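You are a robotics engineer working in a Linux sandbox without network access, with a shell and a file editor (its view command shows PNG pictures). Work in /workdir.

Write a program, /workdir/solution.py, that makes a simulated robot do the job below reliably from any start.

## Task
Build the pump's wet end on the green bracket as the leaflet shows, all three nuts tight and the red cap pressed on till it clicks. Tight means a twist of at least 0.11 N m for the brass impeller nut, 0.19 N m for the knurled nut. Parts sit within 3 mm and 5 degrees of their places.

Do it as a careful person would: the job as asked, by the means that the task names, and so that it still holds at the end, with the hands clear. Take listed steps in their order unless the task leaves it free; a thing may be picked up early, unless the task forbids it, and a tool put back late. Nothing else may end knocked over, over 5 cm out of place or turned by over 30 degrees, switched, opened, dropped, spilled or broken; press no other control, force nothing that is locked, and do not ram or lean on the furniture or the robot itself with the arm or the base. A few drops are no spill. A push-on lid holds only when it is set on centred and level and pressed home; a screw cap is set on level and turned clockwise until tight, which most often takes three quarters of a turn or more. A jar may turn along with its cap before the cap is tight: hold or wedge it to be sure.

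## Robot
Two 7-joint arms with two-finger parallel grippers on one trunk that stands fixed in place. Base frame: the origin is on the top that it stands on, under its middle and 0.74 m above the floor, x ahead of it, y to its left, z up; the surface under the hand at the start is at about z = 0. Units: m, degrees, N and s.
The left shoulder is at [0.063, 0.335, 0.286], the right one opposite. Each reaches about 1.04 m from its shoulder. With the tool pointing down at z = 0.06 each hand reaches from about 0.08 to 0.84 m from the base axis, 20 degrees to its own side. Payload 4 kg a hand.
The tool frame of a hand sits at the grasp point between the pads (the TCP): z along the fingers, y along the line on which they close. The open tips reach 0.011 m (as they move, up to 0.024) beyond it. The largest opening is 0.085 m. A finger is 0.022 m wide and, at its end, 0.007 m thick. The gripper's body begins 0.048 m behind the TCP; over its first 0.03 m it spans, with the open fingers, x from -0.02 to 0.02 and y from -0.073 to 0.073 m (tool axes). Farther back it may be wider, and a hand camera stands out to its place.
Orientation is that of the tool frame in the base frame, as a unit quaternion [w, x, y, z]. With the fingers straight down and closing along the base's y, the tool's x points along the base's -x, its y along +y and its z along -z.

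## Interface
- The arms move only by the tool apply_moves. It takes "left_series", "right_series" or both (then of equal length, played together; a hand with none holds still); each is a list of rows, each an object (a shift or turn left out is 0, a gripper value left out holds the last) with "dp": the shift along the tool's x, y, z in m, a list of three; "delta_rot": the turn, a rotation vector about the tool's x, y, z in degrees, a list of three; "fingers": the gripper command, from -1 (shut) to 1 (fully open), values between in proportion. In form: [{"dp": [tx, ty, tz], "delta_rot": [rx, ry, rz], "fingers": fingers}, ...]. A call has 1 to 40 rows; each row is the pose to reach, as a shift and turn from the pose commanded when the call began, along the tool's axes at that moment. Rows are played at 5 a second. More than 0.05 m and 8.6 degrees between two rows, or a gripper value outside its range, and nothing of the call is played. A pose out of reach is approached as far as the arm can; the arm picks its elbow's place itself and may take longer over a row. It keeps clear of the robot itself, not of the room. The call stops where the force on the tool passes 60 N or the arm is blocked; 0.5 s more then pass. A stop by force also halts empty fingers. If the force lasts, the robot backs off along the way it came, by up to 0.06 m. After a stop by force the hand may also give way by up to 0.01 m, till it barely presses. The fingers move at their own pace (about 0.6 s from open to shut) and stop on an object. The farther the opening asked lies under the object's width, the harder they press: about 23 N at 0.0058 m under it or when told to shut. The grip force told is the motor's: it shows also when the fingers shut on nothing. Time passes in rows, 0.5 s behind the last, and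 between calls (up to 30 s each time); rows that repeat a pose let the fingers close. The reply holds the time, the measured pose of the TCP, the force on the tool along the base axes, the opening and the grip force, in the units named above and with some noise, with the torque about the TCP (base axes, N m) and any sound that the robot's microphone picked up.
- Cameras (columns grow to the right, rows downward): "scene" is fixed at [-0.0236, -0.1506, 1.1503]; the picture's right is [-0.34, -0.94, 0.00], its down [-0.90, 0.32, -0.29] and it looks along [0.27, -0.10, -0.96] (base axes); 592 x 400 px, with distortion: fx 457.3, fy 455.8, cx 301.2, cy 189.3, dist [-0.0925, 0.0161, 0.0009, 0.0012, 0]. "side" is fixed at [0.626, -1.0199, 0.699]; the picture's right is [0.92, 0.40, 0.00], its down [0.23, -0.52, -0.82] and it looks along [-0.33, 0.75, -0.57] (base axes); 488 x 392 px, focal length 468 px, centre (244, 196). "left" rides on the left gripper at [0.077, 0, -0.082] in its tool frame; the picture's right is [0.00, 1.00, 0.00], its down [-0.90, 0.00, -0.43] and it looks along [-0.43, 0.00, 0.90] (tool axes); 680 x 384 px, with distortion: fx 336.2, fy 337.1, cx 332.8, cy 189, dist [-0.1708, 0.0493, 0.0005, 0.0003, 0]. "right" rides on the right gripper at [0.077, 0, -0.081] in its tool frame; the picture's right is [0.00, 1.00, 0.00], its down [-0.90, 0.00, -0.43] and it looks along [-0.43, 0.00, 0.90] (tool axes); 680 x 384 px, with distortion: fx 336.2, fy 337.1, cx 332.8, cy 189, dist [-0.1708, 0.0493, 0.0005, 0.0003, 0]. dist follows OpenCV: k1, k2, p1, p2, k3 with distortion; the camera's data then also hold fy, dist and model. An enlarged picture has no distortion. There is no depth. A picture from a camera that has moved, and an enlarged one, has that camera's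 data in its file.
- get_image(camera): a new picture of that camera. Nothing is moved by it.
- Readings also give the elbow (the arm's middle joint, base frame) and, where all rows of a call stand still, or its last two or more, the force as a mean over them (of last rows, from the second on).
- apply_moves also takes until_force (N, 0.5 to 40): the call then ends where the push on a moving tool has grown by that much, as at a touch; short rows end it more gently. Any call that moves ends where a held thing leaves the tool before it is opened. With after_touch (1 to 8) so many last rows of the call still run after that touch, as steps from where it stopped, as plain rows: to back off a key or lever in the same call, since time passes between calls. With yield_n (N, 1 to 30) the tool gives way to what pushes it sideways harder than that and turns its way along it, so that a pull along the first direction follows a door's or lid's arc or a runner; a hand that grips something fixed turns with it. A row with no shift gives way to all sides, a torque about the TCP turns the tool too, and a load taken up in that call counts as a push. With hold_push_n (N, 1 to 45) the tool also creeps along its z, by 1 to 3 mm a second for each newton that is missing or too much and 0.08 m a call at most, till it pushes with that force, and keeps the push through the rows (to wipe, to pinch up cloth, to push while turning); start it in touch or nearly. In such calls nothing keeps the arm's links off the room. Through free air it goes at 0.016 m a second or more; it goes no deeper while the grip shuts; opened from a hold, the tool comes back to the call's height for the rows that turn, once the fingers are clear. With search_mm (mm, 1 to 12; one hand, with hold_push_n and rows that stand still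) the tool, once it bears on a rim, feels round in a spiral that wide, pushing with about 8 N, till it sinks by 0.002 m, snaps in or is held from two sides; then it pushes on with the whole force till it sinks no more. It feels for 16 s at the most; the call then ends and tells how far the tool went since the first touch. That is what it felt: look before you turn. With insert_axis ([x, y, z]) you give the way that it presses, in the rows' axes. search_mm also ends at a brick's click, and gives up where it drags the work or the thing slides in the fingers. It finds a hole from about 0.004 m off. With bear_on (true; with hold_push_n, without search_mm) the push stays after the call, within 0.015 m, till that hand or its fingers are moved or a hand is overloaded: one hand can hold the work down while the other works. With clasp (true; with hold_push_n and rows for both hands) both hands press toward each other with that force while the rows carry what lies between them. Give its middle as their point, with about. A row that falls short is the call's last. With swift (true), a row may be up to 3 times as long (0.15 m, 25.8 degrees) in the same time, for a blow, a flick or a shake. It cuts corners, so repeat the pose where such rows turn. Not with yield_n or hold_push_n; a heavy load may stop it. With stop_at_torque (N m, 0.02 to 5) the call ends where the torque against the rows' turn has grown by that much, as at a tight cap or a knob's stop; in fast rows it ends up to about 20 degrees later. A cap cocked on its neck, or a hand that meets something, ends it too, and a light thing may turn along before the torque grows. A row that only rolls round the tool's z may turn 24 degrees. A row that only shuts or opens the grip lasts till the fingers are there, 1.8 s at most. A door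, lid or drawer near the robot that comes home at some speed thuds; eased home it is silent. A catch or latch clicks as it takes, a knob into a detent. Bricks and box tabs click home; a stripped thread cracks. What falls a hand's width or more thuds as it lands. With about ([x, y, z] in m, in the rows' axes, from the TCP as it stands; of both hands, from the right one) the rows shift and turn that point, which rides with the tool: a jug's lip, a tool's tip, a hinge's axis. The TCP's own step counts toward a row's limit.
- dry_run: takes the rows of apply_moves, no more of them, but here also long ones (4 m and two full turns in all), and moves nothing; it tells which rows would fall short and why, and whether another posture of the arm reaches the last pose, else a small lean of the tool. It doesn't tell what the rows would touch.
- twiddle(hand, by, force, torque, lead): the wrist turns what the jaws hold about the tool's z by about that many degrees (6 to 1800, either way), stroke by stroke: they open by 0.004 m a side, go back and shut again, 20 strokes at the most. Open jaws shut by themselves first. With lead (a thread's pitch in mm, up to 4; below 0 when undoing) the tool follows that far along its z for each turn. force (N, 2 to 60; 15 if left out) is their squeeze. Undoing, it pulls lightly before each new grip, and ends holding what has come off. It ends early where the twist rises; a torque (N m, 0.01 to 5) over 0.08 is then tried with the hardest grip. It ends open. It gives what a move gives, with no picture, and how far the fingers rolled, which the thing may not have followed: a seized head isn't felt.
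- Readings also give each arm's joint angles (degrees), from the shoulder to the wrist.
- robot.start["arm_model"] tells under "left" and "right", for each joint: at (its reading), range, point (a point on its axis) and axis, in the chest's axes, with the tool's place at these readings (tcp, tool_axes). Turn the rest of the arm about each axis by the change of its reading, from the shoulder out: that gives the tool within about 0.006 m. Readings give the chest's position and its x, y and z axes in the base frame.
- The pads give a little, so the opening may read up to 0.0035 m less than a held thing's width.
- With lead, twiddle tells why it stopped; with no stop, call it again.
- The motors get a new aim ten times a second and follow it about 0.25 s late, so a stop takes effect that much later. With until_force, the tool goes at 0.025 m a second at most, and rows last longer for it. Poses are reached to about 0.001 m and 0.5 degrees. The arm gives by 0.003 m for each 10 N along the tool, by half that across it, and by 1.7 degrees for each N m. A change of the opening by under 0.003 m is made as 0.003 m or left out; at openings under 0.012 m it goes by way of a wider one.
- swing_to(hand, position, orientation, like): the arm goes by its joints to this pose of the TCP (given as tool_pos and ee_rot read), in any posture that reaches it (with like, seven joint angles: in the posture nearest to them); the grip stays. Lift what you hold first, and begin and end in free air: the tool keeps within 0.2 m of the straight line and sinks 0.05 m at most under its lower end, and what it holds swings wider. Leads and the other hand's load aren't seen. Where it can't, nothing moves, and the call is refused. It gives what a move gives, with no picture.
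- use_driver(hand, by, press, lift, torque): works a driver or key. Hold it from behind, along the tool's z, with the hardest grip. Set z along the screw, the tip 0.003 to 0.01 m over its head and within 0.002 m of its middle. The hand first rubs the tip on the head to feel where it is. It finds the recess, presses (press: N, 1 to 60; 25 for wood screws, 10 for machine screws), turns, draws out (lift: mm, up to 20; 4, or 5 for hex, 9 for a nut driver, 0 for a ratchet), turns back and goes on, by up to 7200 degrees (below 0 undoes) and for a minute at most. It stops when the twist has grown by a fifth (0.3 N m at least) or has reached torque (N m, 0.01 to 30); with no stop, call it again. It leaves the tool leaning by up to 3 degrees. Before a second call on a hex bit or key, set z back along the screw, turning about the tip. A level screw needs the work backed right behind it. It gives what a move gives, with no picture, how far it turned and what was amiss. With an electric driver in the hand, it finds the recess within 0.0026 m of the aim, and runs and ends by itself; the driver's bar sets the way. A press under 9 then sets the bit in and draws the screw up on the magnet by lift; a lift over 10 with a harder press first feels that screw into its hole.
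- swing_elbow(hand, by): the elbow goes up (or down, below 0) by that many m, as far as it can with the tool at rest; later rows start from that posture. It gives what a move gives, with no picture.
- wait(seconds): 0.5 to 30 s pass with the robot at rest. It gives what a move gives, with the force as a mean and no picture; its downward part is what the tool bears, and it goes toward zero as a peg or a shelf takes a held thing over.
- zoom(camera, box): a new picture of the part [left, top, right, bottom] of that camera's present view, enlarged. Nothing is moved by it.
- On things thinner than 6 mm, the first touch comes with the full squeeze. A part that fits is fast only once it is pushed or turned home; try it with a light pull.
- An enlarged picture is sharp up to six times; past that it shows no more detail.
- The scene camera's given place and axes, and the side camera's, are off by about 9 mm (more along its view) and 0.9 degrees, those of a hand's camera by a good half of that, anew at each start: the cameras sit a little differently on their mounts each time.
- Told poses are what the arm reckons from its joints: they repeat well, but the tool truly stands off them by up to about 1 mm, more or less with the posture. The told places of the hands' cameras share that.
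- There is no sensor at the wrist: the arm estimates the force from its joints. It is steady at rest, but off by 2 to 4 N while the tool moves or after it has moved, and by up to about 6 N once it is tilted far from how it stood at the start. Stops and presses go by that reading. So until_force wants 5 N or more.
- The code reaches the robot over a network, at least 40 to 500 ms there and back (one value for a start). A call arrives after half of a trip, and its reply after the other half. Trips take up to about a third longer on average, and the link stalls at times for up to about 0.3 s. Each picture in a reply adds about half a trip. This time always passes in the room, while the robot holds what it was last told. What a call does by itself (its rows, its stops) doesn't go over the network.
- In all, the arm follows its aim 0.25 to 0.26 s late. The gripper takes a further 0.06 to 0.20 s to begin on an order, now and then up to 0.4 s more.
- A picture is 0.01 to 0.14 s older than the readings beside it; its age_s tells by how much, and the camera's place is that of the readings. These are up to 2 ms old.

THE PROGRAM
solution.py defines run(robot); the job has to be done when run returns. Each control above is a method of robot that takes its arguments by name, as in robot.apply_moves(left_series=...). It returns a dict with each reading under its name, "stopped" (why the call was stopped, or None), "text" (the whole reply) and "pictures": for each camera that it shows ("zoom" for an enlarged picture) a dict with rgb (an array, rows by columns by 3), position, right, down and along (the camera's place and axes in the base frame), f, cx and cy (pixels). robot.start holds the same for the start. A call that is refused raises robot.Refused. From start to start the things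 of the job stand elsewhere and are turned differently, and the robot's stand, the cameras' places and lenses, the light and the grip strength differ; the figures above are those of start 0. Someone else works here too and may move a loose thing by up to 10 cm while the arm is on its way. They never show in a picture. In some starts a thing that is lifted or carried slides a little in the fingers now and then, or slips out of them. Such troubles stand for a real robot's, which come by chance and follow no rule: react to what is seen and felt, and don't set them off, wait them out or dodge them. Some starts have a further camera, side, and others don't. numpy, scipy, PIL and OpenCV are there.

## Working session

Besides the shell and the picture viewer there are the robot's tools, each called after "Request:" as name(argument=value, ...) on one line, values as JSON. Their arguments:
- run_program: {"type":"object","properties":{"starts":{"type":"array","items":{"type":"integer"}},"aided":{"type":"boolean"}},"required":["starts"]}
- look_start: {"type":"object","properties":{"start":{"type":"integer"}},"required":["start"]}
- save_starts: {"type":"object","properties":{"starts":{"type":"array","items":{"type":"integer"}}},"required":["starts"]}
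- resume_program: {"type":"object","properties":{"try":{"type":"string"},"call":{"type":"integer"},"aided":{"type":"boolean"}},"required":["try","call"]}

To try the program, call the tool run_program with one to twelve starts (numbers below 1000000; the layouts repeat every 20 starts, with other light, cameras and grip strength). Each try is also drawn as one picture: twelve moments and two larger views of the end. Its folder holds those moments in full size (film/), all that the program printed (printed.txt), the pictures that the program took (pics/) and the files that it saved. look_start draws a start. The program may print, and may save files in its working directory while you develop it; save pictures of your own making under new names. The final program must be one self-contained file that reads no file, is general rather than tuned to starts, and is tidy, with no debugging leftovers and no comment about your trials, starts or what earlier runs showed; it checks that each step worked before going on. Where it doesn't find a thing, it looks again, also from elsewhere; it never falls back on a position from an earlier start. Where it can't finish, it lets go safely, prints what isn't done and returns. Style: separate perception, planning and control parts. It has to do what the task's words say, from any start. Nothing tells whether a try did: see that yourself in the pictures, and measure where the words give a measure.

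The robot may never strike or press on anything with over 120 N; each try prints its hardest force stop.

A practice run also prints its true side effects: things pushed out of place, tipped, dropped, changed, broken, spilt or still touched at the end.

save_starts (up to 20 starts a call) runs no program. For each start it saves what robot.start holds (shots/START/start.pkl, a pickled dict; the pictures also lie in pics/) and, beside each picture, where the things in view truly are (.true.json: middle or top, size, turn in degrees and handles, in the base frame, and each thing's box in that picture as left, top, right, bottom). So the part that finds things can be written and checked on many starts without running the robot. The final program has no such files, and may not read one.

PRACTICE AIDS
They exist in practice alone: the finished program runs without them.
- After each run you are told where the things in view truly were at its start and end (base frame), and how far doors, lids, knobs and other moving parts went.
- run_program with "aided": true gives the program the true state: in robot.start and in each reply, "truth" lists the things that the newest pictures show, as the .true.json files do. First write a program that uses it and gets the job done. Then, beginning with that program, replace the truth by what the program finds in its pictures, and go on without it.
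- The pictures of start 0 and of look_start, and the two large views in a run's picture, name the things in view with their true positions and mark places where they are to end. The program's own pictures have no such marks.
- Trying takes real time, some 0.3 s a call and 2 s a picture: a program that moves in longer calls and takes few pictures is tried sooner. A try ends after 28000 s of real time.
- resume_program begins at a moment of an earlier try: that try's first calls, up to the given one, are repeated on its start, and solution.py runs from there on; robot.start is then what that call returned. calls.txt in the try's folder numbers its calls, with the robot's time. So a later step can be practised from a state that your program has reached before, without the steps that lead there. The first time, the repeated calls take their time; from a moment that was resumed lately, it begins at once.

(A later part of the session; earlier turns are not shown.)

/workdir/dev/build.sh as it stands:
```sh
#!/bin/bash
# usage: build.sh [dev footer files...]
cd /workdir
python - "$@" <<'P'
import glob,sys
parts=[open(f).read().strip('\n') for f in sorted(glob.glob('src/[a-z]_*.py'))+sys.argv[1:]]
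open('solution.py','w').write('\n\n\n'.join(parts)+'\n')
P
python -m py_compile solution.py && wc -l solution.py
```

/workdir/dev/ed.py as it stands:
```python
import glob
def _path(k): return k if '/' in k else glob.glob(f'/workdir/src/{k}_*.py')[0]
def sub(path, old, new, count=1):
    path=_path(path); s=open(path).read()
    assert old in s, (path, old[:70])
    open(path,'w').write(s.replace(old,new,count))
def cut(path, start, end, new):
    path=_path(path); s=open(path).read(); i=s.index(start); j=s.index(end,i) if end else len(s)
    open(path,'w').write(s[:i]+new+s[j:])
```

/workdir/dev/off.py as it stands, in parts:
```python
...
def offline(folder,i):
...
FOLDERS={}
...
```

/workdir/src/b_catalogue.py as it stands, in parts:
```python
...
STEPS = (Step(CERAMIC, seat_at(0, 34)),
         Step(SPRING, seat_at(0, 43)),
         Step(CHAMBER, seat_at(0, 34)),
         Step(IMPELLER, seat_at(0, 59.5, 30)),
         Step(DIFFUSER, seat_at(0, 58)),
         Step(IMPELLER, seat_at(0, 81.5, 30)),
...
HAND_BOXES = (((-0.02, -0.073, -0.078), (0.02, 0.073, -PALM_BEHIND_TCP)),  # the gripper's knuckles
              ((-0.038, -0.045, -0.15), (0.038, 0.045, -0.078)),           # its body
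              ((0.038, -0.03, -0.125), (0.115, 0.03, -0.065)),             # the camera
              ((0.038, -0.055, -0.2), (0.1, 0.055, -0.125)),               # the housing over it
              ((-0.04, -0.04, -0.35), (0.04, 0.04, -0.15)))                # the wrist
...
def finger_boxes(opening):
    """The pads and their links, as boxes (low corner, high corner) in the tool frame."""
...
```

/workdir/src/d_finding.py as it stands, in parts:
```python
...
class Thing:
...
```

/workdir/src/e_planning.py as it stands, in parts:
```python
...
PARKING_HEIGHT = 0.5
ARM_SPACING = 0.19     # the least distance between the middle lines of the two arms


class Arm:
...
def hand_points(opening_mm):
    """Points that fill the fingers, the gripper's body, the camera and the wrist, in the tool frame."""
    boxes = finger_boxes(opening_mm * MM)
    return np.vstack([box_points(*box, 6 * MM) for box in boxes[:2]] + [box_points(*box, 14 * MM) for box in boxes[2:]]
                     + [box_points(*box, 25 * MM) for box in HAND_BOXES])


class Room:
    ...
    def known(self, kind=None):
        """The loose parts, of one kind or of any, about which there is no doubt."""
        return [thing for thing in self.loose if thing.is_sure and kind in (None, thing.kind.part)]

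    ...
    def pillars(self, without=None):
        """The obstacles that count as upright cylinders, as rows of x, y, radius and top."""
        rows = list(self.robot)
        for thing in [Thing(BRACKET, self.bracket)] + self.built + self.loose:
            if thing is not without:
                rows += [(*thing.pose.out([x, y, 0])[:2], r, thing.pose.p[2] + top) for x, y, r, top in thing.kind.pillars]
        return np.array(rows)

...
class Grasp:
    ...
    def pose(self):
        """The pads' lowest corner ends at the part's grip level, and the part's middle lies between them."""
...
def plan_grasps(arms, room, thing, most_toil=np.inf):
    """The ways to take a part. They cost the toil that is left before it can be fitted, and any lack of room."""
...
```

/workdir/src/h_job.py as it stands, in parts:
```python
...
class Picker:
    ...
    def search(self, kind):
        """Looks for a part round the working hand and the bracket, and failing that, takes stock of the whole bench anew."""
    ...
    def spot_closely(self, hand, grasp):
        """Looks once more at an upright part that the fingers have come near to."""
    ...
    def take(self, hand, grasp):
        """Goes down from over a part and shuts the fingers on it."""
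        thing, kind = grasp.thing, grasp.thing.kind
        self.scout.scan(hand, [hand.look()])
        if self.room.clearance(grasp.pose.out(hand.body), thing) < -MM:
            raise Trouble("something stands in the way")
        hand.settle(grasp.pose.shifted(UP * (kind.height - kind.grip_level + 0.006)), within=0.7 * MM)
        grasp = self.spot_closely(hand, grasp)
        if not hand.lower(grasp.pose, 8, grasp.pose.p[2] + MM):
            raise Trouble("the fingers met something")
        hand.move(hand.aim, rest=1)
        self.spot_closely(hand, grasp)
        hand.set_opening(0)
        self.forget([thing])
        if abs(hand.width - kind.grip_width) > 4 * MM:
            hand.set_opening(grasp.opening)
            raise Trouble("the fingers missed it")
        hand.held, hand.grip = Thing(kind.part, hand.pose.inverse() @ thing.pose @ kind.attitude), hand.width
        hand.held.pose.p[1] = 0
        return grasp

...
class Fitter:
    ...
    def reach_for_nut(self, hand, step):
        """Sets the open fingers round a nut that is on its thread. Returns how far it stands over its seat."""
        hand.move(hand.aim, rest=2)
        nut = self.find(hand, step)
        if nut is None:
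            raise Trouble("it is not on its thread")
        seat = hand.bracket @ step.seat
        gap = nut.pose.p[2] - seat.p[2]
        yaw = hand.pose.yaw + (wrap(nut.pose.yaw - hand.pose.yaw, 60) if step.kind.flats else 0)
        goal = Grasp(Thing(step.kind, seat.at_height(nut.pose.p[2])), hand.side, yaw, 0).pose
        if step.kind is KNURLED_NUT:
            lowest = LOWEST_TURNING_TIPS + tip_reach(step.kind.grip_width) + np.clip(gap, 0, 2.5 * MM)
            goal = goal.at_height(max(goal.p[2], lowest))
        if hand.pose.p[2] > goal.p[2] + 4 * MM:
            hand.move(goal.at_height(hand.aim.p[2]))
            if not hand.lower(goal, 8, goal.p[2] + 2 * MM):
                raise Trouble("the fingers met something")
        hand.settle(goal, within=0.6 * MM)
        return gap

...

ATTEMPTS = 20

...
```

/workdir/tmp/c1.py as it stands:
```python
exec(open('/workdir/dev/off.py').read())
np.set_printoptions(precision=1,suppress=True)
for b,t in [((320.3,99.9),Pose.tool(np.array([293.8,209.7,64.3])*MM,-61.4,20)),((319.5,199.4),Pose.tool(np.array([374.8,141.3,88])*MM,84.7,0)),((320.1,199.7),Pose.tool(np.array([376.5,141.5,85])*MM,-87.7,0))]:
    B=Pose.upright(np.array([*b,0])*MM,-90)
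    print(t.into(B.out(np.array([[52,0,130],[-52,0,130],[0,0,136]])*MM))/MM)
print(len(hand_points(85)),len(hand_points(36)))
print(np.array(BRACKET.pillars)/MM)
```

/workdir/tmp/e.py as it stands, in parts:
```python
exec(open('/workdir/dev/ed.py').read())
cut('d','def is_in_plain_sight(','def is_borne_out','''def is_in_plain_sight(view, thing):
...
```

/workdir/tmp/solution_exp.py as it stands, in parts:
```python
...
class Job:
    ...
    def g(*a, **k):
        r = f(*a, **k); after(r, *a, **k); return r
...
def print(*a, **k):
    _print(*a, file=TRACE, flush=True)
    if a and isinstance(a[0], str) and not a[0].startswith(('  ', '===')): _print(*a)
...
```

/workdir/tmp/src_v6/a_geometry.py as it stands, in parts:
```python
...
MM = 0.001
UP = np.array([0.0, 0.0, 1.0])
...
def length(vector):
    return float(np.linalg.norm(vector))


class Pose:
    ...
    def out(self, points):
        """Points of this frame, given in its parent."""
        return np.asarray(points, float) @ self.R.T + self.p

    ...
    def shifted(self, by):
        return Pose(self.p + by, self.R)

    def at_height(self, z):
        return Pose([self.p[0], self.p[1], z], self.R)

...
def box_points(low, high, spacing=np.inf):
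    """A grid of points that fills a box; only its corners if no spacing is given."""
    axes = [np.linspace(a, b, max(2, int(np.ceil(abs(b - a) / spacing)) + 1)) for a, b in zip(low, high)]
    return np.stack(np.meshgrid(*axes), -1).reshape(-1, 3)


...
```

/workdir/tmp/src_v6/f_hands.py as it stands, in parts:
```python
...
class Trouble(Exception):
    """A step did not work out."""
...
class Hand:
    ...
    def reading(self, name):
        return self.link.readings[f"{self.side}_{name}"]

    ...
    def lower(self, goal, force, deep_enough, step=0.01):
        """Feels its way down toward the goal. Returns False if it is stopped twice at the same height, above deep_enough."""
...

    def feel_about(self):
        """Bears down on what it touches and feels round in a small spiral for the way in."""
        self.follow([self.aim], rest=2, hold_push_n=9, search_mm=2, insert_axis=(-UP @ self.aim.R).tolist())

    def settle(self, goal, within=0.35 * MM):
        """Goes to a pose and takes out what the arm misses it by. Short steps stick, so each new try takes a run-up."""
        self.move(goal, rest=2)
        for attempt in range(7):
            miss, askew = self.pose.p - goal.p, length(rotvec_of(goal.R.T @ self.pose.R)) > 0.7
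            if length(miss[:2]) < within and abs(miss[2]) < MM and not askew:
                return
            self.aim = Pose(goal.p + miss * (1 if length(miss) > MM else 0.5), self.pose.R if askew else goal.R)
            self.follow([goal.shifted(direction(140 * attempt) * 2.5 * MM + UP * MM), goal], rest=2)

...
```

```bash
cd /workdir && cp -r src tmp/src_v7 && cat > tmp/e1.py <<'E'
exec(open('/workdir/dev/ed.py').read())
sub('e','''    boxes = finger_boxes(opening_mm * MM)
    return np.vstack([box_points(*box, 6 * MM) for box in boxes[:2]] + [box_points(*box, 14 * MM) for box in boxes[2:]]
                     + [box_points(*box, 25 * MM) for box in HAND_BOXES])''',
'''    boxes = [*finger_boxes(opening_mm * MM), *HAND_BOXES]
    spacings = [6 * MM] * 2 + [14 * MM] * (len(boxes) - 4) + [25 * MM] * 2
    return np.vstack([box_points(*box, spacing) for box, spacing in zip(boxes, spacings)])''')
sub('e','''ARM_SPACING = 0.19     # the least distance between the middle lines of the two arms
''','''ARM_SPACING = 0.19     # the least distance between the middle lines of the two arms
THINNEST = 10 * MM     # the least radius given to an obstacle, so that it cannot pass between the points of a hand
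''')
sub('e','''                rows += [(*thing.pose.out([x, y, 0])[:2], r, thing.pose.p[2] + top) for x, y, r, top in thing.kind.pillars]''',
'''                rows += [(*thing.pose.out([x, y, 0])[:2], max(radius, THINNEST), thing.pose.p[2] + top)
                         for x, y, radius, top in thing.kind.pillars]''')
sub('f','''            if length(miss[:2]) < within and abs(miss[2]) < MM and not askew:
                return
''','''            is_there = length(miss[:2]) < within and abs(miss[2]) < MM and not askew
            if is_there or length(self.reading("force")) > 13:
                return
''')
sub('f','''        """Goes to a pose and takes out what the arm misses it by. Short steps stick, so each new try takes a run-up."""''',
'''        """Goes to a pose and takes out what the arm misses it by, unless it bears on something.

        Short steps stick, so each new try takes a run-up.
        """''')
sub('h','''        hand.settle(grasp.pose.shifted(UP * (kind.height - kind.grip_level + 0.006)), within=0.7 * MM)
        grasp = self.spot_closely(hand, grasp)
        if not hand.lower(grasp.pose, 8, grasp.pose.p[2] + MM):
            raise Trouble("the fingers met something")
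''','''        over = grasp.pose.shifted(UP * (kind.height - kind.grip_level + 0.006))
        hand.descend(over, 2 * MM)
        hand.settle(over, within=0.7 * MM)
        grasp = self.spot_closely(hand, grasp)
        hand.descend(grasp.pose, MM)
''')
sub('h','''            if not hand.lower(goal, 8, goal.p[2] + 2 * MM):
                raise Trouble("the fingers met something")
''','''            hand.descend(goal, 2 * MM)
''')
sub('f','''    def feel_about(self):''','''    def descend(self, goal, within):
        """Feels its way down to a goal to which the way ought to be free."""
        if not self.lower(goal, 8, goal.p[2] + within):
            raise Trouble("the hand met something")

    def feel_about(self):''')
sub('h','ATTEMPTS = 20','ATTEMPTS = 30')
E
python tmp/e1.py && python tmp/c1.py | sed -n 10,11p; cat tmp/p4.py | head -30
# the largest force reading at rest after settle-type calls in earlier full runs
python - <<'E'
import re,glob,numpy as np
F=[]
for f in glob.glob('/workdir/runs/03[67]_*/trace.txt'):
    for l in open(f,errors='ignore'):
        m=re.search(r'apply \w n=([34])  p=.*?F=\[(.*?)\]',l)
        if m and 'stopped' not in l: F.append((np.linalg.norm(eval(m.group(2))),f.split('/')[-2],l[:110]))
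F.sort(reverse=True); print(len(F)); [print(round(a,1),b,c) for a,b,c in F[:12]]
E
```

```text
1619 1643
[[  0.    0.   39.3  33.8]
exec(open('/workdir/dev/off.py').read())
import time
rng=np.random.default_rng(1); bad=0; tot=0
for n,folder in sorted(FOLDERS.items()):
    for rep in range(4):
        i=int(rng.choice([0,1,3,5,7,8,10,11,12])); step=STEPS[i]
        try: job=offline(folder,i)
        except Exception as ex: continue
        room=job.room; kind=step.kind
        t=next(iter(room.known(kind)),None)
        if t: room.loose.remove(t)
        kinds=[kind]+[k for k in TIPPED if k.part is kind]; k=kinds[rng.integers(len(kinds))]
        for _ in range(1000):
            p=np.array([rng.uniform(-.088,.088),rng.uniform(-.058,.058),.01])
            if all(np.hypot(p[0]-x,p[1]-y)>r+k.radius for x,y,r,top in BRACKET.pillars if top>.011): break
        thing=Thing(k,room.bracket@Pose.upright(p,rng.uniform(0,360))); room.loose.append(thing)
        t0=time.time(); G=sorted(plan_grasps(job.crew.arms,room,thing),key=lambda g:g.cost); tot+=1
        ok=None
        for g in G[:3]:
            arm=job.crew.arms[g.side]
            if plan_route(arm,room,plan_home(arm,room),g.hover,hand_points(85),None): ok=g; break
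        bad+=ok is None
        print(n,i,k.name[:8],round(k.attitude.tilt),(p[:2]*1e3).round(),'n',len(G),ok and (ok.lean,round(ok.cost),ok.suits),round(time.time()-t0,1))
print(bad,tot)
1359
8.1 037_start82   #390 t=738.4 apply l n=4  p=[271.0, 49.6, 161.5] yaw=90.6 F=[-6.6, 4.6, -0.8] w=34.0 q=[28, 20, -32, 116, 14
7.6 037_start82   #391 t=739.8 apply l n=4  p=[271.1, 49.8, 161.6] yaw=90.6 F=[-6.2, 4.3, -1.0] w=34.0 q=[28, 20, -32, 116, 14
7.1 037_start82   #388 t=735.5 apply l n=4  p=[271.2, 50.2, 161.7] yaw=90.5 F=[-5.6, 4.2, -1.3] w=34.0 q=[28, 20, -32, 115, 14
6.3 037_start82   #389 t=737.0 apply l n=4  p=[270.9, 49.7, 161.7] yaw=90.6 F=[-5.3, 2.8, -1.9] w=34.0 q=[28, 20, -32, 116, 14
6.2 036_start79   #568 t=945.2 apply l n=4  p=[398.2, 19.8, 161.7] yaw=-149.8 F=[5.5, -0.1, -2.8] w=34.0 q=[46, 29, 6, 97, -4,
6.1 037_start82   #387 t=734.1 apply l n=4  p=[270.9, 49.7, 161.6] yaw=90.5 F=[-3.9, 4.4, -1.8] w=34.0 q=[29, 20, -31, 115, 15
6.0 036_start73   #316 t=470.2 apply r n=3  p=[320.1, -197.9, 175.8] yaw=-119.5 F=[-0.7, -1.0, 5.9] w=17.6 q=[7, 10, -23, 124,
5.8 037_start82   #386 t=732.7 apply l n=4  p=[270.9, 49.8, 161.8] yaw=90.5 F=[-4.0, 4.0, -1.1] w=34.0 q=[29, 20, -31, 115, 15
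5.6 036_start79   #567 t=943.8 apply l n=4  p=[398.7, 20.6, 161.6] yaw=-149.8 F=[4.7, -0.1, -3.1] w=34.0 q=[46, 29, 6, 97, -4,
5.6 037_start83   #383 t=691.0 apply l n=4  p=[321.2, 100.3, 160.3] yaw=105.2 F=[-5.5, -1.1, 0.3] w=32.7 q=[15, 21, -33, 116, 
5.6 036_start73   #584 t=1329.0 apply r n=4  p=[320.4, -198.4, 186.5] yaw=-149.7 F=[1.5, -1.5, 5.2] w=40.8 q=[46, 7, 22, 125, 
5.6 036_start79   #563 t=938.2 apply l n=3  p=[398.6, 19.7, 160.3] yaw=-149.8 F=[2.4, 0.5, -5.0] w=34.0 q=[46, 29, 6, 97, -4, 
```

```bash
cd /workdir && cat > tmp/p5.py <<'E'
exec(open('/workdir/dev/off.py').read())
import time
out={}
for n,folder in sorted(FOLDERS.items()):
    job=offline(folder,0); room=job.room; t0=time.time()
    row=[]
    for t in room.known():
        G=sorted(plan_grasps(job.crew.arms,room,t,0),key=lambda g:g.cost)
        row.append(round(G[0].cost) if G else -1)
    # parts stuck on the shaft
    st=[]
    for i,z in ((0,118),(1,110),(3,108),(4,108),(2,100),(9,108)):
        j=offline(folder,i) if glob.glob(f'/workdir/runs/{folder}/state{i}.pkl') else None
        if not j: continue
        k=STEPS[i].kind; th=Thing(k,(j.room.bracket@STEPS[i].seat).at_height(z*MM)); j.room.loose.append(th)
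        G=sorted(plan_grasps(j.crew.arms,j.room,th,0),key=lambda g:g.cost); st.append(round(G[0].cost) if G else -1)
    print(n,row,st,round(time.time()-t0,1),flush=True)
E
(SRC=/workdir/tmp/src_v7 python tmp/p5.py > tmp/p5_old.txt &) ; python tmp/p5.py > tmp/p5_new.txt; sleep 5; paste -d'\n' tmp/p5_old.txt tmp/p5_new.txt
```

```text
0 [20, 24, 18, 16, 35, 11, 31, 8, 8, 34, 84, 19, 8] [29, 31, 38, 15, 15, 27] 3.5
0 [21, 24, 18, 16, 35, 11, 31, 8, 8, 34, 84, 19, 8] [39, 42, 56, 17, 17, 30] 4.8
1 [19, 30, 17, 19, -1, 19, 12, 99, 17, 10, -1, -1, 15] [29, 31, 37, 15, 16, 28] 3.0
1 [19, 30, 18, 19, -1, 19, 12, 99, 17, 10, -1, -1, 15] [39, 42, 56, 17, 18, 30] 4.0
2 [28, 18, 13, 19, 15, 29, 28, 32, 15, -1, 52, 31, 13] [29, 30, 37, 15, 16, 28] 2.9
2 [28, 18, 13, 19, 15, 29, 28, 32, 15, -1, 52, 31, 13] [39, 42, 56, 17, 18, 30] 3.8
3 [22, 32, 17, 9, -1, 6, 14, 19, -1, 15, 12, -1, 19] [29, 30, 37, 15, 16, 28] 2.4
3 [22, 32, 17, 9, -1, 6, 14, 19, -1, 15, 13, -1, 19] [39, 42, 56, 17, 18, 29] 3.1
4 [17, 19, 16, -1, 18, 16, 20, 15, 26, -1, 20, 18, 8] [29, 31, 37, 15, 16, 28] 2.7
4 [18, 20, 16, -1, 18, 16, 20, 15, 29, -1, 20, 18, 8] [39, 42, 56, 17, 18, 30] 3.7
5 [35, 17, -1, -1, 14, 17, 62, 18, 105, 74, 19, -1, -1] [29, 31, 37, 15, 16, 27] 2.8
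5 [35, 17, -1, -1, 15, 17, 62, 19, -1, 74, 19, -1, -1] [39, 42, 56, 17, 18, 30] 3.7
6 [94, 11, 36, 101, 15, 19, 16, 22, 25, 14, 14, 17, 10] [29, 30, 38, 15, 15, 28] 3.4
6 [95, 11, 36, 101, 15, 19, 16, 22, 25, 14, 14, 17, 11] [39, 42, 56, 17, 17, 30] 4.2
7 [35, 21, 14, 15, 108, 11, 13, 11, 26, 14, 13, 35, -1] [29, 30, 37, 15, 16] 2.5
7 [35, 22, 14, 15, 109, 11, 13, 11, 27, 14, 13, 35, -1] [39, 42, 56, 17, 18] 3.2
8 [22, 19, 16, 14, 28, 16, 61, 7, -1, 13, 42, 17, 107] [29, 30, 37, 15, 16, 28] 2.8
8 [22, 19, 16, 14, 29, 16, 61, 7, -1, 13, 43, 17, -1] [39, 42, 56, 17, 18, 29] 3.6
9 [28, 26, 16, 14, 11, 6, 17, 9, 45, 25, 31, -1, 32] [29, 31, 38, 15, 15] 3.1
9 [28, 26, 16, 14, 11, 6, 17, 9, 48, 25, 31, -1, 32] [39, 42, 56, 17, 17] 4.1
10 [20, 9, 9, 14, 12, 14, 24, -1, 25, -1, -1, 17, 18] [29, 30, 38, 16, 17] 4.7
10 [20, 9, 9, 14, 12, 14, 24, -1, 25, -1, -1, 17, 19] [39, 42, 56, 18, 19] 6.2
11 [93, 14, 6, 62, 18, 10, 14, 48, 52, 29, -1, 6, 49] [29, 30, 38, 15, 15, 27] 3.8
11 [94, 14, 6, 62, 18, 10, 14, 48, 61, 29, -1, 6, 49] [39, 42, 56, 17, 18, 30] 4.9
12 [19, 22, 23, 12, 9, 64, -1, 24, -1, 48, 16, 28, 16] [29, 30, 37, 15, 16] 2.6
12 [19, 22, 27, 12, 10, 64, -1, 24, -1, 48, 16, 28, 16] [39, 42, 56, 17, 18] 3.3
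13 [21, 21, 10, 63, 8, 11, 23, -1, 19, 17, 69, 109, -1] [29, 31] 1.5
13 [21, 21, 10, 63, 8, 11, 23, -1, 20, 17, 69, 109, -1] [39, 42] 1.8
14 [18, 13, 13, 83, 16, -1, 43, 18, -1, 20, 20, 27, 31] [29, 30, 37, 15, 16, 28] 2.8
14 [18, 13, 13, 83, 16, -1, 43, 20, -1, 20, 20, 27, 31] [39, 42, 56, 17, 18, 31] 3.7
15 [13, 17, 19, 14, 14, 21, 25, 13, 8, 18, 7, 17, 13] [29, 31, 38, 15, 15, 28] 3.0
15 [13, 18, 19, 14, 14, 21, 25, 13, 8, 20, 7, 17, 14] [39, 42, 57, 17, 17, 30] 3.8
16 [18, 16, 16, 16, 9, 22, 17, -1, 12, 18, 32, -1, 8] [29, 30, 37, 15, 16, 28] 2.5
16 [18, 16, 16, 16, 9, 22, 17, -1, 12, 18, 32, -1, 8] [39, 42, 56, 17, 18, 29] 3.3
17 [20, 14, 22, 10, 11, 18, 21, 24, 30, -1, 47, 26, -1] [29, 30, 37, 15, 15, 28] 3.2
17 [20, 14, 22, 10, 11, 18, 24, 24, 30, -1, 47, 26, -1] [39, 42, 56, 17, 17, 30] 4.3
18 [14, 14, 16, 14, 17, 13, 99, 12, 19, 19, 17, 14, 16] [29, 31, 38, 15, 15, 28] 3.3
18 [14, 14, 16, 14, 17, 13, 99, 12, 19, 19, 17, 14, 16] [39, 42, 57, 17, 17, 30] 4.4
19 [19, 15, 18, 13, 23, 14, 37, 11, 11, -1, 9, 18, 8] [29, 30, 38, 16, 17, 28] 5.2
19 [19, 15, 18, 13, 23, 15, 41, 11, 11, -1, 9, 18, 8] [38, 42, 56, 18, 19, 29] 7.0
```

```bash
cd /workdir && cat > tmp/p6.py <<'E'
exec(open('/workdir/dev/off.py').read())
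for n,folder in sorted(FOLDERS.items()):
    job=offline(folder,0); room=job.room; row=[]
    for t in room.known():
        if not any(plan_grasps(job.crew.arms,room,t,0)):
            G=sorted(plan_grasps(job.crew.arms,room,t),key=lambda g:g.cost)
            row.append((t.kind.name[:7],len(G),G and (round(G[0].cost),G[0].lean)))
    print(n,row,flush=True)
E
python tmp/p6.py; dev/build.sh dev/dbg.py dev/foot.py
```

```text
0 []
1 [('impelle', 29, (86, -30)), ('brass n', 16, (104, -30)), ('knurled', 19, (124, -30))]
2 [('impelle', 43, (77, -20))]
3 [('diffuse', 33, (106, -30)), ('inlet c', 46, (81, -30)), ('knurled', 54, (93, -30))]
4 [('red cap', 32, (108, -30)), ('impelle', 23, (96, -30))]
5 [('spring ', 20, (107, -20)), ('diffuse', 8, (96, -30)), ('impelle', 22, (132, 20)), ('knurled', 53, (103, -30)), ('knurled', 18, (118, -30))]
6 []
7 [('knurled', 32, (95, -30))]
8 [('impelle', 43, (83, -20)), ('diffuse', 49, (96, -30))]
9 [('diffuse', 54, (101, -30))]
10 [('inlet c', 59, (86, -12)), ('spring ', 10, (121, -12)), ('brass n', 79, (87, 12))]
11 [('spring ', 34, (91, -30))]
12 [('diffuse', 70, (93, -30)), ('impelle', 19, (91, -30))]
13 [('inlet c', 12, (92, -30)), ('knurled', 37, (106, -30))]
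14 [('spring ', 15, (117, -30)), ('impelle', 40, (82, -30))]
15 []
16 [('diffuse', 53, (96, -30)), ('spring ', 34, (107, -30))]
17 [('seal ch', 162, (64, 0)), ('knurled', 12, (115, -30))]
18 []
19 [('diffuse', 59, (76, 20))]
2556 solution.py
```

Request:
run_program(starts=[105,108,110,119,101,113], aided=true)

```text
start 105: the program ran to its end; ended at 1344 s after 577 calls; force stops 0; side effects: none; picture: runs/042_start105/film.png
truly, at the start (base frame, m): ceramic seal ring middle [0.099, 0.09, 0.005], turned 103.0 degrees; spring seal middle [0.094, 0.043, 0.008], turned -107.0 degrees; steel seal chamber middle [0.383, 0.271, 0.014], turned 41.0 degrees; impeller middle [0.104, -0.024, 0.011], turned -173.0 degrees; impeller middle [0.243, 0.145, 0.011], turned -22.0 degrees; impeller middle [0.137, 0.168, 0.011], turned 60.0 degrees; diffuser ring middle [0.374, -0.155, 0.013], turned 19.0 degrees; diffuser ring middle [0.091, -0.442, 0.013], turned -130.0 degrees; inlet cover middle [0.238, -0.328, 0.027], turned -54.0 degrees; brass impeller nut middle [0.31, 0.11, 0.008], turned -50.0 degrees; knurled nut middle [0.125, -0.199, 0.009], turned -74.0 degrees; knurled nut middle [0.074, -0.222, 0.009], turned 29.0 degrees; red dust cap middle [0.34, 0.018, 0.008], turned 138.0 degrees; leaflet middle [0.532, -0.03, 0.133], turned -89.0 degrees
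truly, at the end (base frame, m): ceramic seal ring middle [0.22, 0.001, 0.038], turned 107.0 degrees; spring seal middle [0.22, 0.0, 0.051], turned -44.0 degrees; steel seal chamber middle [0.22, 0.0, 0.048], turned -79.0 degrees; impeller middle [0.22, 0.0, 0.114], turned -155.0 degrees; impeller middle [0.22, 0.0, 0.07], turned -34.0 degrees; impeller middle [0.22, 0.0, 0.092], turned 86.0 degrees; diffuser ring middle [0.22, 0.001, 0.071], turned -81.0 degrees; diffuser ring middle [0.22, 0.0, 0.093], turned -19.0 degrees; inlet cover middle [0.22, 0.001, 0.129], turned -90.0 degrees; brass impeller nut middle [0.22, 0.0, 0.133], turned 16.0 degrees; knurled nut middle [0.22, -0.052, 0.127], turned 127.0 degrees; knurled nut middle [0.22, 0.052, 0.126], turned -60.0 degrees; red dust cap middle [0.22, 0.001, 0.152], turned 153.0 degrees
Trouble with the impeller: it is no longer as it was.
The wet end is built.
real 988 cpu 53

start 108: the program ran to its end; ended at 1391 s after 551 calls; force stops 0; side effects: none; picture: runs/042_start108/film.png
truly, at the start (base frame, m): ceramic seal ring middle [0.422, 0.149, 0.005], turned 96.0 degrees; spring seal middle [0.294, -0.029, 0.008], turned -150.0 degrees; steel seal chamber middle [0.417, 0.249, 0.014], turned -123.0 degrees; impeller middle [0.314, 0.32, 0.011], turned 151.0 degrees; impeller middle [0.354, 0.417, 0.011], turned 36.0 degrees; impeller middle [0.238, 0.439, 0.011], turned -155.0 degrees; diffuser ring middle [0.235, -0.3, 0.013], turned -118.0 degrees; diffuser ring middle [0.094, -0.05, 0.013], turned -3.0 degrees; inlet cover middle [0.354, -0.149, 0.027], turned -129.0 degrees; brass impeller nut middle [0.219, 0.154, 0.008], turned 98.0 degrees; knurled nut middle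 [0.316, -0.277, 0.009], turned -28.0 degrees; knurled nut middle [0.207, -0.036, 0.009], turned -173.0 degrees; red dust cap middle [0.16, 0.151, 0.008], turned -88.0 degrees; leaflet middle [0.63, 0.078, 0.133], turned -90.0 degrees; diffuser carton middle [0.64, 0.63, 0.06], turned -86.0 degrees
truly, at the end (base frame, m): ceramic seal ring middle [0.319, 0.1, 0.038], turned 34.0 degrees; spring seal middle [0.32, 0.1, 0.051], turned -138.0 degrees; steel seal chamber middle [0.321, 0.1, 0.048], turned 178.0 degrees; impeller middle [0.32, 0.1, 0.092], turned 149.0 degrees; impeller middle [0.32, 0.1, 0.07], turned -90.0 degrees; impeller middle [0.32, 0.1, 0.114], turned 90.0 degrees; diffuser ring middle [0.32, 0.1, 0.093], turned -19.0 degrees; diffuser ring middle [0.32, 0.1, 0.071], turned -39.0 degrees; inlet cover middle [0.319, 0.101, 0.129], turned -90.0 degrees; brass impeller nut middle [0.32, 0.1, 0.134], turned -174.0 degrees; knurled nut middle [0.32, 0.152, 0.126], turned -37.0 degrees; knurled nut middle [0.32, 0.048, 0.127], turned 28.0 degrees; red dust cap middle [0.32, 0.101, 0.152], turned -72.0 degrees
Trouble with the diffuser ring: it is no longer as it was.
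The wet end is built.
real 883 cpu 44

start 110: the program ran to its end; ended at 1971 s after 991 calls; force stops 0; side effects: none; picture: runs/042_start110/film.png
truly, at the start (base frame, m): ceramic seal ring middle [0.415, 0.143, 0.005], turned 41.0 degrees; spring seal middle [0.06, 0.07, 0.008], turned -20.0 degrees; steel seal chamber middle [0.404, -0.166, 0.014], turned 40.0 degrees; impeller middle [0.301, 0.112, 0.011], turned -37.0 degrees; impeller middle [0.169, 0.008, 0.011], turned -166.0 degrees; impeller middle [0.259, -0.096, 0.011], turned 19.0 degrees; diffuser ring middle [0.444, -0.075, 0.013], turned -88.0 degrees; diffuser ring middle [0.673, -0.025, 0.013], turned -78.0 degrees; inlet cover middle [0.768, 0.114, 0.027], turned -39.0 degrees; brass impeller nut middle [0.741, -0.079, 0.008], turned 153.0 degrees; knurled nut middle [0.522, 0.154, 0.009], turned -173.0 degrees; knurled nut middle [0.603, -0.031, 0.009], turned -100.0 degrees; red dust cap middle [0.622, -0.168, 0.008], turned -14.0 degrees; leaflet middle [0.431, 0.307, 0.133], turned -4.0 degrees
truly, at the end (base frame, m): ceramic seal ring middle [0.401, 0.02, 0.038], turned 41.0 degrees; spring seal middle [0.4, 0.02, 0.051], turned -89.0 degrees; steel seal chamber middle [0.4, 0.019, 0.048], turned 54.0 degrees; impeller middle [0.4, 0.02, 0.114], turned 179.0 degrees; impeller middle [0.4, 0.02, 0.07], turned 120.0 degrees; impeller middle [0.4, 0.02, 0.092], turned -120.0 degrees; diffuser ring middle [0.4, 0.019, 0.093], turned 11.0 degrees; diffuser ring middle [0.4, 0.02, 0.071], turned -68.0 degrees; inlet cover middle [0.4, 0.019, 0.129], turned 180.0 degrees; brass impeller nut middle [0.4, 0.02, 0.134], turned -2.0 degrees; knurled nut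 middle [0.348, 0.02, 0.126], turned 87.0 degrees; knurled nut middle [0.452, 0.02, 0.127], turned 132.0 degrees; red dust cap middle [0.399, 0.019, 0.152], turned -19.0 degrees; leaflet middle [0.431, 0.307, 0.133], turned -4.0 degrees
Trouble with the knurled nut: it is no longer as it was.
Trouble with the knurled nut: it is no longer as it was.
Trouble with the knurled nut: it is no longer as it was.
The wet end is built.
real 1353 cpu 156

start 119: the program ran to its end; ended at 1384 s after 566 calls; force stops 0; side effects: none; picture: runs/042_start119/film.png
truly, at the start (base frame, m): ceramic seal ring middle [0.241, -0.131, 0.005], turned -28.0 degrees; spring seal middle [0.395, 0.131, 0.008], turned 128.0 degrees; steel seal chamber middle [0.346, -0.109, 0.014], turned -107.0 degrees; impeller middle [0.247, -0.039, 0.011], turned 103.0 degrees; impeller middle [0.224, 0.038, 0.011], turned 143.0 degrees; impeller middle [0.086, 0.09, 0.011], turned 82.0 degrees; diffuser ring middle [0.558, -0.099, 0.013], turned 13.0 degrees; diffuser ring middle [0.79, 0.078, 0.013], turned 104.0 degrees; inlet cover middle [0.575, 0.08, 0.027], turned -31.0 degrees; brass impeller nut middle [0.692, -0.236, 0.008], turned 175.0 degrees; knurled nut middle [0.439, -0.144, 0.009], turned 157.0 degrees; knurled nut middle [0.627, -0.114, 0.009], turned -128.0 degrees; red dust cap middle [0.48, 0.184, 0.008], turned 90.0 degrees; leaflet middle [0.444, 0.327, 0.133], turned 1.0 degrees
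truly, at the end (base frame, m): ceramic seal ring middle [0.4, 0.02, 0.038], turned -98.0 degrees; spring seal middle [0.4, 0.02, 0.051], turned 63.0 degrees; steel seal chamber middle [0.4, 0.019, 0.048], turned -137.0 degrees; impeller middle [0.4, 0.02, 0.092], turned 118.0 degrees; impeller middle [0.4, 0.02, 0.07], turned 179.0 degrees; impeller middle [0.4, 0.02, 0.114], turned 58.0 degrees; diffuser ring middle [0.4, 0.02, 0.07], turned 18.0 degrees; diffuser ring middle [0.4, 0.019, 0.092], turned 78.0 degrees; inlet cover middle [0.399, 0.02, 0.129], turned 0.0 degrees; brass impeller nut middle [0.4, 0.02, 0.133], turned -20.0 degrees; knurled nut middle [0.452, 0.02, 0.127], turned -29.0 degrees; knurled nut middle [0.348, 0.02, 0.126], turned -119.0 degrees; red dust cap middle [0.399, 0.02, 0.152], turned 141.0 degrees; leaflet middle [0.444, 0.327, 0.133], turned 1.0 degrees
Trouble with the knurled nuts: it turns too hard, or the strokes slip, at about 0.20 N m.
The wet end is built.
real 996 cpu 38

start 101: the program ran to its end; ended at 1316 s after 590 calls; force stops 0; side effects: none; picture: runs/042_start101/film.png
truly, at the start (base frame, m): ceramic seal ring middle [0.388, 0.13, 0.005], turned 77.0 degrees; spring seal middle [0.299, 0.338, 0.008], turned -164.0 degrees; steel seal chamber middle [0.385, 0.265, 0.014], turned -35.0 degrees; impeller middle [0.206, 0.432, 0.011], turned 46.0 degrees; impeller middle [0.524, 0.42, 0.011], turned -97.0 degrees; impeller middle [0.368, 0.441, 0.011], turned -162.0 degrees; diffuser ring middle [0.227, 0.329, 0.013], turned -168.0 degrees; diffuser ring middle [0.402, 0.035, 0.013], turned -151.0 degrees; inlet cover middle [0.259, -0.124, 0.027], turned 88.0 degrees; brass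 impeller nut middle [0.103, -0.223, 0.008], turned 164.0 degrees; knurled nut middle [0.079, -0.024, 0.009], turned 140.0 degrees; knurled nut middle [0.308, -0.236, 0.009], turned 106.0 degrees; red dust cap middle [0.405, -0.125, 0.008], turned 60.0 degrees; leaflet middle [0.568, 0.096, 0.133], turned -93.0 degrees; diffuser carton middle [0.59, 0.68, 0.06], turned -86.0 degrees
truly, at the end (base frame, m): ceramic seal ring middle [0.271, 0.15, 0.038], turned 57.0 degrees; spring seal middle [0.27, 0.15, 0.051], turned -100.0 degrees; steel seal chamber middle [0.27, 0.15, 0.048], turned -5.0 degrees; impeller middle [0.27, 0.15, 0.114], turned -94.0 degrees; impeller middle [0.27, 0.15, 0.092], turned 147.0 degrees; impeller middle [0.27, 0.15, 0.07], turned 148.0 degrees; diffuser ring middle [0.269, 0.15, 0.092], turned 111.0 degrees; diffuser ring middle [0.269, 0.15, 0.07], turned -171.0 degrees; inlet cover middle [0.27, 0.15, 0.129], turned 90.0 degrees; knurled nut middle [0.27, 0.202, 0.126], turned 129.0 degrees; knurled nut middle [0.27, 0.098, 0.127], turned -95.0 degrees; red dust cap middle [0.27, 0.15, 0.152], turned -175.0 degrees; leaflet middle [0.568, 0.096, 0.133], turned -93.0 degrees
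Trouble with the knurled nut: the knurled nut left the fingers.
The wet end is built.
real 915 cpu 53

start 113: the program ran to its end; ended at 1282 s after 561 calls; force stops 0; side effects: none; picture: runs/042_start113/film.png
truly, at the start (base frame, m): ceramic seal ring middle [0.473, -0.084, 0.005], turned 74.0 degrees; spring seal middle [0.403, 0.152, 0.008], turned 164.0 degrees; steel seal chamber middle [0.124, -0.117, 0.014], turned 4.0 degrees; impeller middle [0.171, 0.21, 0.011], turned 12.0 degrees; impeller middle [0.414, -0.017, 0.011], turned 100.0 degrees; impeller middle [0.239, -0.031, 0.011], turned 143.0 degrees; diffuser ring middle [0.417, -0.2, 0.013], turned -76.0 degrees; diffuser ring middle [0.119, -0.565, 0.013], turned -113.0 degrees; inlet cover middle [0.167, -0.392, 0.027], turned -72.0 degrees; brass impeller nut middle [0.42, -0.36, 0.008], turned 39.0 degrees; knurled nut middle [0.222, -0.237, 0.009], turned -12.0 degrees; knurled nut middle [0.132, -0.218, 0.009], turned -89.0 degrees; red dust cap middle [0.443, -0.286, 0.008], turned 155.0 degrees; leaflet middle [0.633, -0.143, 0.133], turned -90.0 degrees
truly, at the end (base frame, m): ceramic seal ring middle [0.32, -0.2, 0.038], turned -15.0 degrees; spring seal middle [0.32, -0.2, 0.051], turned 166.0 degrees; steel seal chamber middle [0.32, -0.2, 0.048], turned 20.0 degrees; impeller middle [0.32, -0.2, 0.114], turned 86.0 degrees; impeller middle [0.32, -0.2, 0.07], turned 88.0 degrees; impeller middle [0.32, -0.2, 0.092], turned -152.0 degrees; diffuser ring middle [0.32, -0.2, 0.07], turned -156.0 degrees; diffuser ring middle [0.32, -0.2, 0.092], turned 51.0 degrees; inlet cover middle [0.32, -0.199, 0.129], turned -90.0 degrees; brass impeller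 nut middle [0.32, -0.2, 0.133], turned 52.0 degrees; knurled nut middle [0.32, -0.148, 0.126], turned -39.0 degrees; knurled nut middle [0.32, -0.252, 0.127], turned -54.0 degrees; red dust cap middle [0.32, -0.199, 0.152], turned 140.0 degrees; leaflet middle [0.633, -0.143, 0.133], turned -90.0 degrees
Trouble with the seal chamber: it is no longer as it was.
The wet end is built.
real 867 cpu 59
```

```bash
cd /workdir; grep -an "twidd\|=== step 1[012]\|Trouble\|seated" runs/042_start119/trace.txt | tail -42 | cut -c1-330
```

```text
293:  seated impeller [399.7, 20.6, 104.8] yaw=30.1 tilt=1.7 s=0.76 off [-0.2, 0.3, 1.5]  | true-est [-0.1, -0.6, -0.8] tilt 2
317:  seated brass nut [399.9, 20.4, 132.4] yaw=29.3 tilt=0.2 s=0.64 off [-0.1, 0.1, 7.5]  | true-est [0.2, -0.4, -0.6] tilt 0
322:  #329 t=539.8 twidd r n=0 {'by': 900.0, 'force': 15, 'torque': 0.13, 'lead': 1.25} p=[399.8, 20.0, 155.1] yaw=149.4 F=[0.4, -1.4, 0.1] w=25.2 q=[56, 33, 16, 92, -10, 56, -68] {'fingers rolled': 900.0, 'strokes': 6}
324:  seated brass nut [399.9, 20.3, 129.0] yaw=28.1 tilt=0.3 s=0.64 off [-0.1, 0.0, 4.1]  | true-est [0.2, -0.3, -0.2] tilt 0
328:  #335 t=609.6 twidd r n=0 {'by': 900.0, 'force': 15, 'torque': 0.13, 'lead': 1.25} p=[399.8, 19.5, 151.8] yaw=46.8 F=[-0.5, -0.2, -0.5] w=25.2 q=[74, 38, 47, 93, -31, 61, -152] {'stopped': 'the twist at the wrist rose to the torque asked for', 'fingers rolled': 810.0, 'strokes': 6}
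331:  #338 t=623.2 twidd r n=0 {'by': 60.0, 'force': 15, 'torque': 0.19, 'lead': 1.25} p=[399.7, 19.9, 151.5] yaw=166.7 F=[1.3, -1.0, 0.2] w=27.9 q=[53, 33, 11, 92, -7, 56, -53] {'fingers rolled': 60.0, 'strokes': 1}
333:  #340 t=632.2 twidd r n=0 {'by': 60.0, 'force': 15, 'torque': 0.13, 'lead': 1.25} p=[399.6, 19.9, 151.3] yaw=166.8 F=[-0.2, -1.0, 0.3] w=27.9 q=[51, 33, 8, 92, -5, 55, -55] {'fingers rolled': 60.0, 'strokes': 1}
335:  seated brass nut [399.9, 20.3, 125.9] yaw=7.2 tilt=0.2 s=0.61 off [-0.1, -0.0, 1.0]  | true-est [0.1, -0.3, -0.2] tilt 0
339:  #346 t=656.8 twidd r n=0 {'by': 661.43, 'force': 15, 'torque': 0.13, 'lead': 1.25} p=[399.9, 20.3, 151.0] yaw=-112.4 F=[-0.2, -0.4, 0.2] w=25.2 q=[37, 34, -14, 92, 10, 55, 13] {'stopped': 'the twist at the wrist rose to the torque asked for', 'fingers rolled': 98.0, 'strokes': 3}
340:  #347 t=667.9 twidd r n=0 {'by': 60.0, 'force': 15, 'torque': 0.19, 'lead': 1.25} p=[400.0, 20.3, 150.7] yaw=-112.7 F=[0.6, -1.0, -0.4] w=25.2 q=[37, 34, -14, 92, 10, 56, 13] {'stopped': 'the twist at the wrist rose to the torque asked for', 'fingers rolled': 1.0, 'strokes': 2}
342:  seated brass nut [399.9, 20.2, 125.1] yaw=8.2 tilt=0.1 s=0.58 off [-0.0, -0.0, 0.2]  | true-est [0.0, -0.2, -0.3] tilt 0
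380:  seated inlet cover [400.7, 20.5, 101.6] yaw=-0.4 tilt=0.3 s=0.68 off [-0.6, -0.3, -0.2]  | true-est [-1.6, -0.5, 0.4] tilt 0
381:=== step 10 knurled nut call 386 real 540
410:  seated knurled nut [453.4, 21.1, 123.0] yaw=2.3 tilt=1.5 s=0.45 off [0.1, 0.5, 5.2]  | true-est [-1.5, -1.3, 0.5] tilt 0
415:  #420 t=857.8 twidd l n=0 {'by': 900.0, 'force': 15, 'torque': 0.22, 'lead': 1.0} p=[453.0, 20.9, 151.2] yaw=59.7 F=[-0.2, 0.3, -1.1] w=36.4 q=[20, 38, -29, 88, 19, 59, 67] {'fingers rolled': 900.0, 'strokes': 6}
417:  seated knurled nut [453.6, 20.9, 120.7] yaw=0.1 tilt=1.1 s=0.41 off [0.3, 0.3, 2.9]  | true-est [-1.7, -1.0, -0.2] tilt 0
423:  #428 t=920.9 twidd l n=0 {'by': 839.36, 'force': 15, 'torque': 0.22, 'lead': 1.0} p=[452.9, 20.5, 151.6] yaw=-60.0 F=[0.0, 0.3, -2.0] w=36.0 q=[6, 48, -59, 88, 43, 69, 167] {'fingers rolled': 839.0, 'strokes': 5}
431:=== step 11 knurled nut call 435 real 667
458:  seated knurled nut [347.8, 20.4, 123.6] yaw=5.6 tilt=0.5 s=0.32 off [-0.1, -0.2, 5.7]  | true-est [0.2, -0.3, -0.1] tilt 0
463:  #467 t=1053.8 twidd r n=0 {'by': 900.0, 'force': 15, 'torque': 0.22, 'lead': 1.0} p=[348.0, 19.5, 152.8] yaw=149.0 F=[0.1, -0.2, -0.2] w=37.2 q=[65, 29, 21, 100, -12, 53, -70] {'fingers rolled': 900.0, 'strokes': 6}
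465:  seated knurled nut [347.4, 20.5, 120.2] yaw=11.5 tilt=0.7 s=0.29 off [-0.5, -0.1, 2.3]  | true-est [0.6, -0.5, 0.3] tilt 0
469:  #473 t=1101.6 twidd r n=0 {'by': 629.81, 'force': 15, 'torque': 0.22, 'lead': 1.0} p=[347.3, 19.5, 151.8] yaw=59.0 F=[-0.1, -0.6, 0.6] w=36.0 q=[78, 33, 40, 100, -24, 56, -149] {'fingers rolled': 630.0, 'strokes': 4}
474:  seated knurled nut [348.1, 20.2, 118.4] yaw=9.7 tilt=1.5 s=0.44 off [0.1, -0.4, 0.5]  | true-est [-0.2, 0.0, 1.1] tilt 0
479:  #483 t=1157.6 twidd r n=0 {'by': 534.3, 'force': 15, 'torque': 0.22, 'lead': 1.0} p=[348.2, 20.0, 150.3] yaw=135.1 F=[0.1, -1.3, -0.5] w=36.0 q=[65, 30, 22, 99, -14, 54, -82] {'fingers rolled': 534.0, 'strokes': 4}
481:  seated knurled nut [347.4, 20.4, 117.3] yaw=1.6 tilt=0.4 s=0.40 off [-0.6, -0.1, -0.6]  | true-est [0.7, -0.4, 0.2] tilt 0
485:  #489 t=1178.9 twidd r n=0 {'by': 360.0, 'force': 15, 'torque': 0.22, 'lead': 1.0} p=[347.8, 19.9, 152.0] yaw=-57.4 F=[-0.6, -0.6, 1.4] w=36.4 q=[35, 31, -22, 98, 14, 54, 60] {'stopped': 'the twist at the wrist rose to the torque asked for', 'fingers rolled': 2.0, 'strokes': 2}
487:  #491 t=1193.8 twidd r n=0 {'by': 60.0, 'force': 15, 'torque': 0.32, 'lead': 1.0} p=[347.8, 19.7, 151.9] yaw=-139.7 F=[-0.4, -0.7, 1.0] w=37.2 q=[49, 29, -2, 98, 1, 53, -10] {'stopped': 'the twist at the wrist rose to the torque asked for', 'fingers rolled': 11.0, 'strokes': 2}
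489:  seated knurled nut [348.0, 20.4, 118.1] yaw=9.6 tilt=0.4 s=0.35 off [0.0, -0.1, 0.2]  | true-est [0.1, -0.4, -0.6] tilt 0
492:  seated knurled nut [452.1, 19.9, 118.5] yaw=2.1 tilt=0.1 s=0.39 off [0.2, -0.1, 0.6]  | true-est [-0.2, 0.1, -0.0] tilt 0
496:  #500 t=1226.0 twidd r n=0 {'by': 588.4, 'force': 15, 'torque': 0.22, 'lead': 1.0} p=[451.9, 19.9, 151.2] yaw=164.3 F=[0.4, -0.4, 0.3] w=36.4 q=[54, 38, 22, 83, -16, 62, -45] {'stopped': 'it turns too hard, or the strokes slip, at about 0.20 N m', 'fingers rolled': 113.0, 'strokes': 3}
497:Trouble with the knurled nuts: it turns too hard, or the strokes slip, at about 0.20 N m.
501:  seated knurled nut [348.2, 20.3, 116.8] yaw=8.4 tilt=1.5 s=0.44 off [0.3, -0.3, -1.1]  | true-est [-0.3, -0.1, 0.7] tilt 0
505:  #508 t=1253.2 twidd r n=0 {'by': 360.0, 'force': 15, 'torque': 0.22, 'lead': 1.0} p=[347.9, 20.3, 151.9] yaw=-66.1 F=[0.0, 0.2, 0.9] w=38.4 q=[55, 29, 7, 98, -5, 53, 68] {'stopped': 'the twist at the wrist rose to the torque asked for', 'fingers rolled': 2.0, 'strokes': 2}
507:  #510 t=1262.5 twidd r n=0 {'by': 60.0, 'force': 15, 'torque': 0.32, 'lead': 1.0} p=[348.6, 19.9, 151.9] yaw=173.8 F=[0.1, -0.5, 0.1] w=38.0 q=[66, 30, 24, 99, -15, 54, -42] {'fingers rolled': 60.0, 'strokes': 1}
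509:  #512 t=1276.7 twidd r n=0 {'by': 60.0, 'force': 15, 'torque': 0.22, 'lead': 1.0} p=[348.3, 20.1, 151.9] yaw=-138.9 F=[0.4, -0.7, 1.1] w=37.2 q=[56, 29, 9, 98, -6, 53, -3] {'stopped': 'the twist at the wrist rose to the torque asked for', 'fingers rolled': 11.0, 'strokes': 2}
511:  seated knurled nut [348.1, 20.2, 118.1] yaw=13.3 tilt=0.4 s=0.53 off [0.1, -0.3, 0.2]  | true-est [-0.1, -0.2, -0.6] tilt 0
514:  seated knurled nut [452.1, 19.9, 118.0] yaw=-0.4 tilt=0.1 s=0.35 off [0.2, -0.1, 0.1]  | true-est [-0.1, 0.1, 0.5] tilt 0
520:  #523 t=1305.8 twidd r n=0 {'by': 397.38, 'force': 15, 'torque': 0.22, 'lead': 1.0} p=[452.2, 19.8, 152.0] yaw=-88.5 F=[0.2, -0.7, 1.4] w=38.4 q=[46, 38, 9, 83, -6, 60, 55] {'stopped': 'the twist at the wrist rose to the torque asked for', 'fingers rolled': 22.0, 'strokes': 2}
521:  #524 t=1321.5 twidd r n=0 {'by': 60.0, 'force': 15, 'torque': 0.32, 'lead': 1.0} p=[452.4, 20.2, 151.6] yaw=-121.1 F=[0.0, -0.9, -0.3] w=36.4 q=[50, 38, 15, 83, -10, 61, 26] {'stopped': 'the twist at the wrist rose to the torque asked for', 'fingers rolled': 47.0, 'strokes': 2}
523:  seated knurled nut [451.8, 20.0, 117.5] yaw=8.4 tilt=1.2 s=0.42 off [-0.2, -0.0, -0.4]  | true-est [0.4, 0.1, 1.0] tilt 0
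524:=== step 12 red cap call 526 real 961
562:  seated red cap [400.9, 20.2, 144.9] yaw=-0.2 tilt=0.2 s=0.84 off [-0.4, -0.6, 1.1]  | true-est [-1.9, -0.2, -0.4] tilt 0
```

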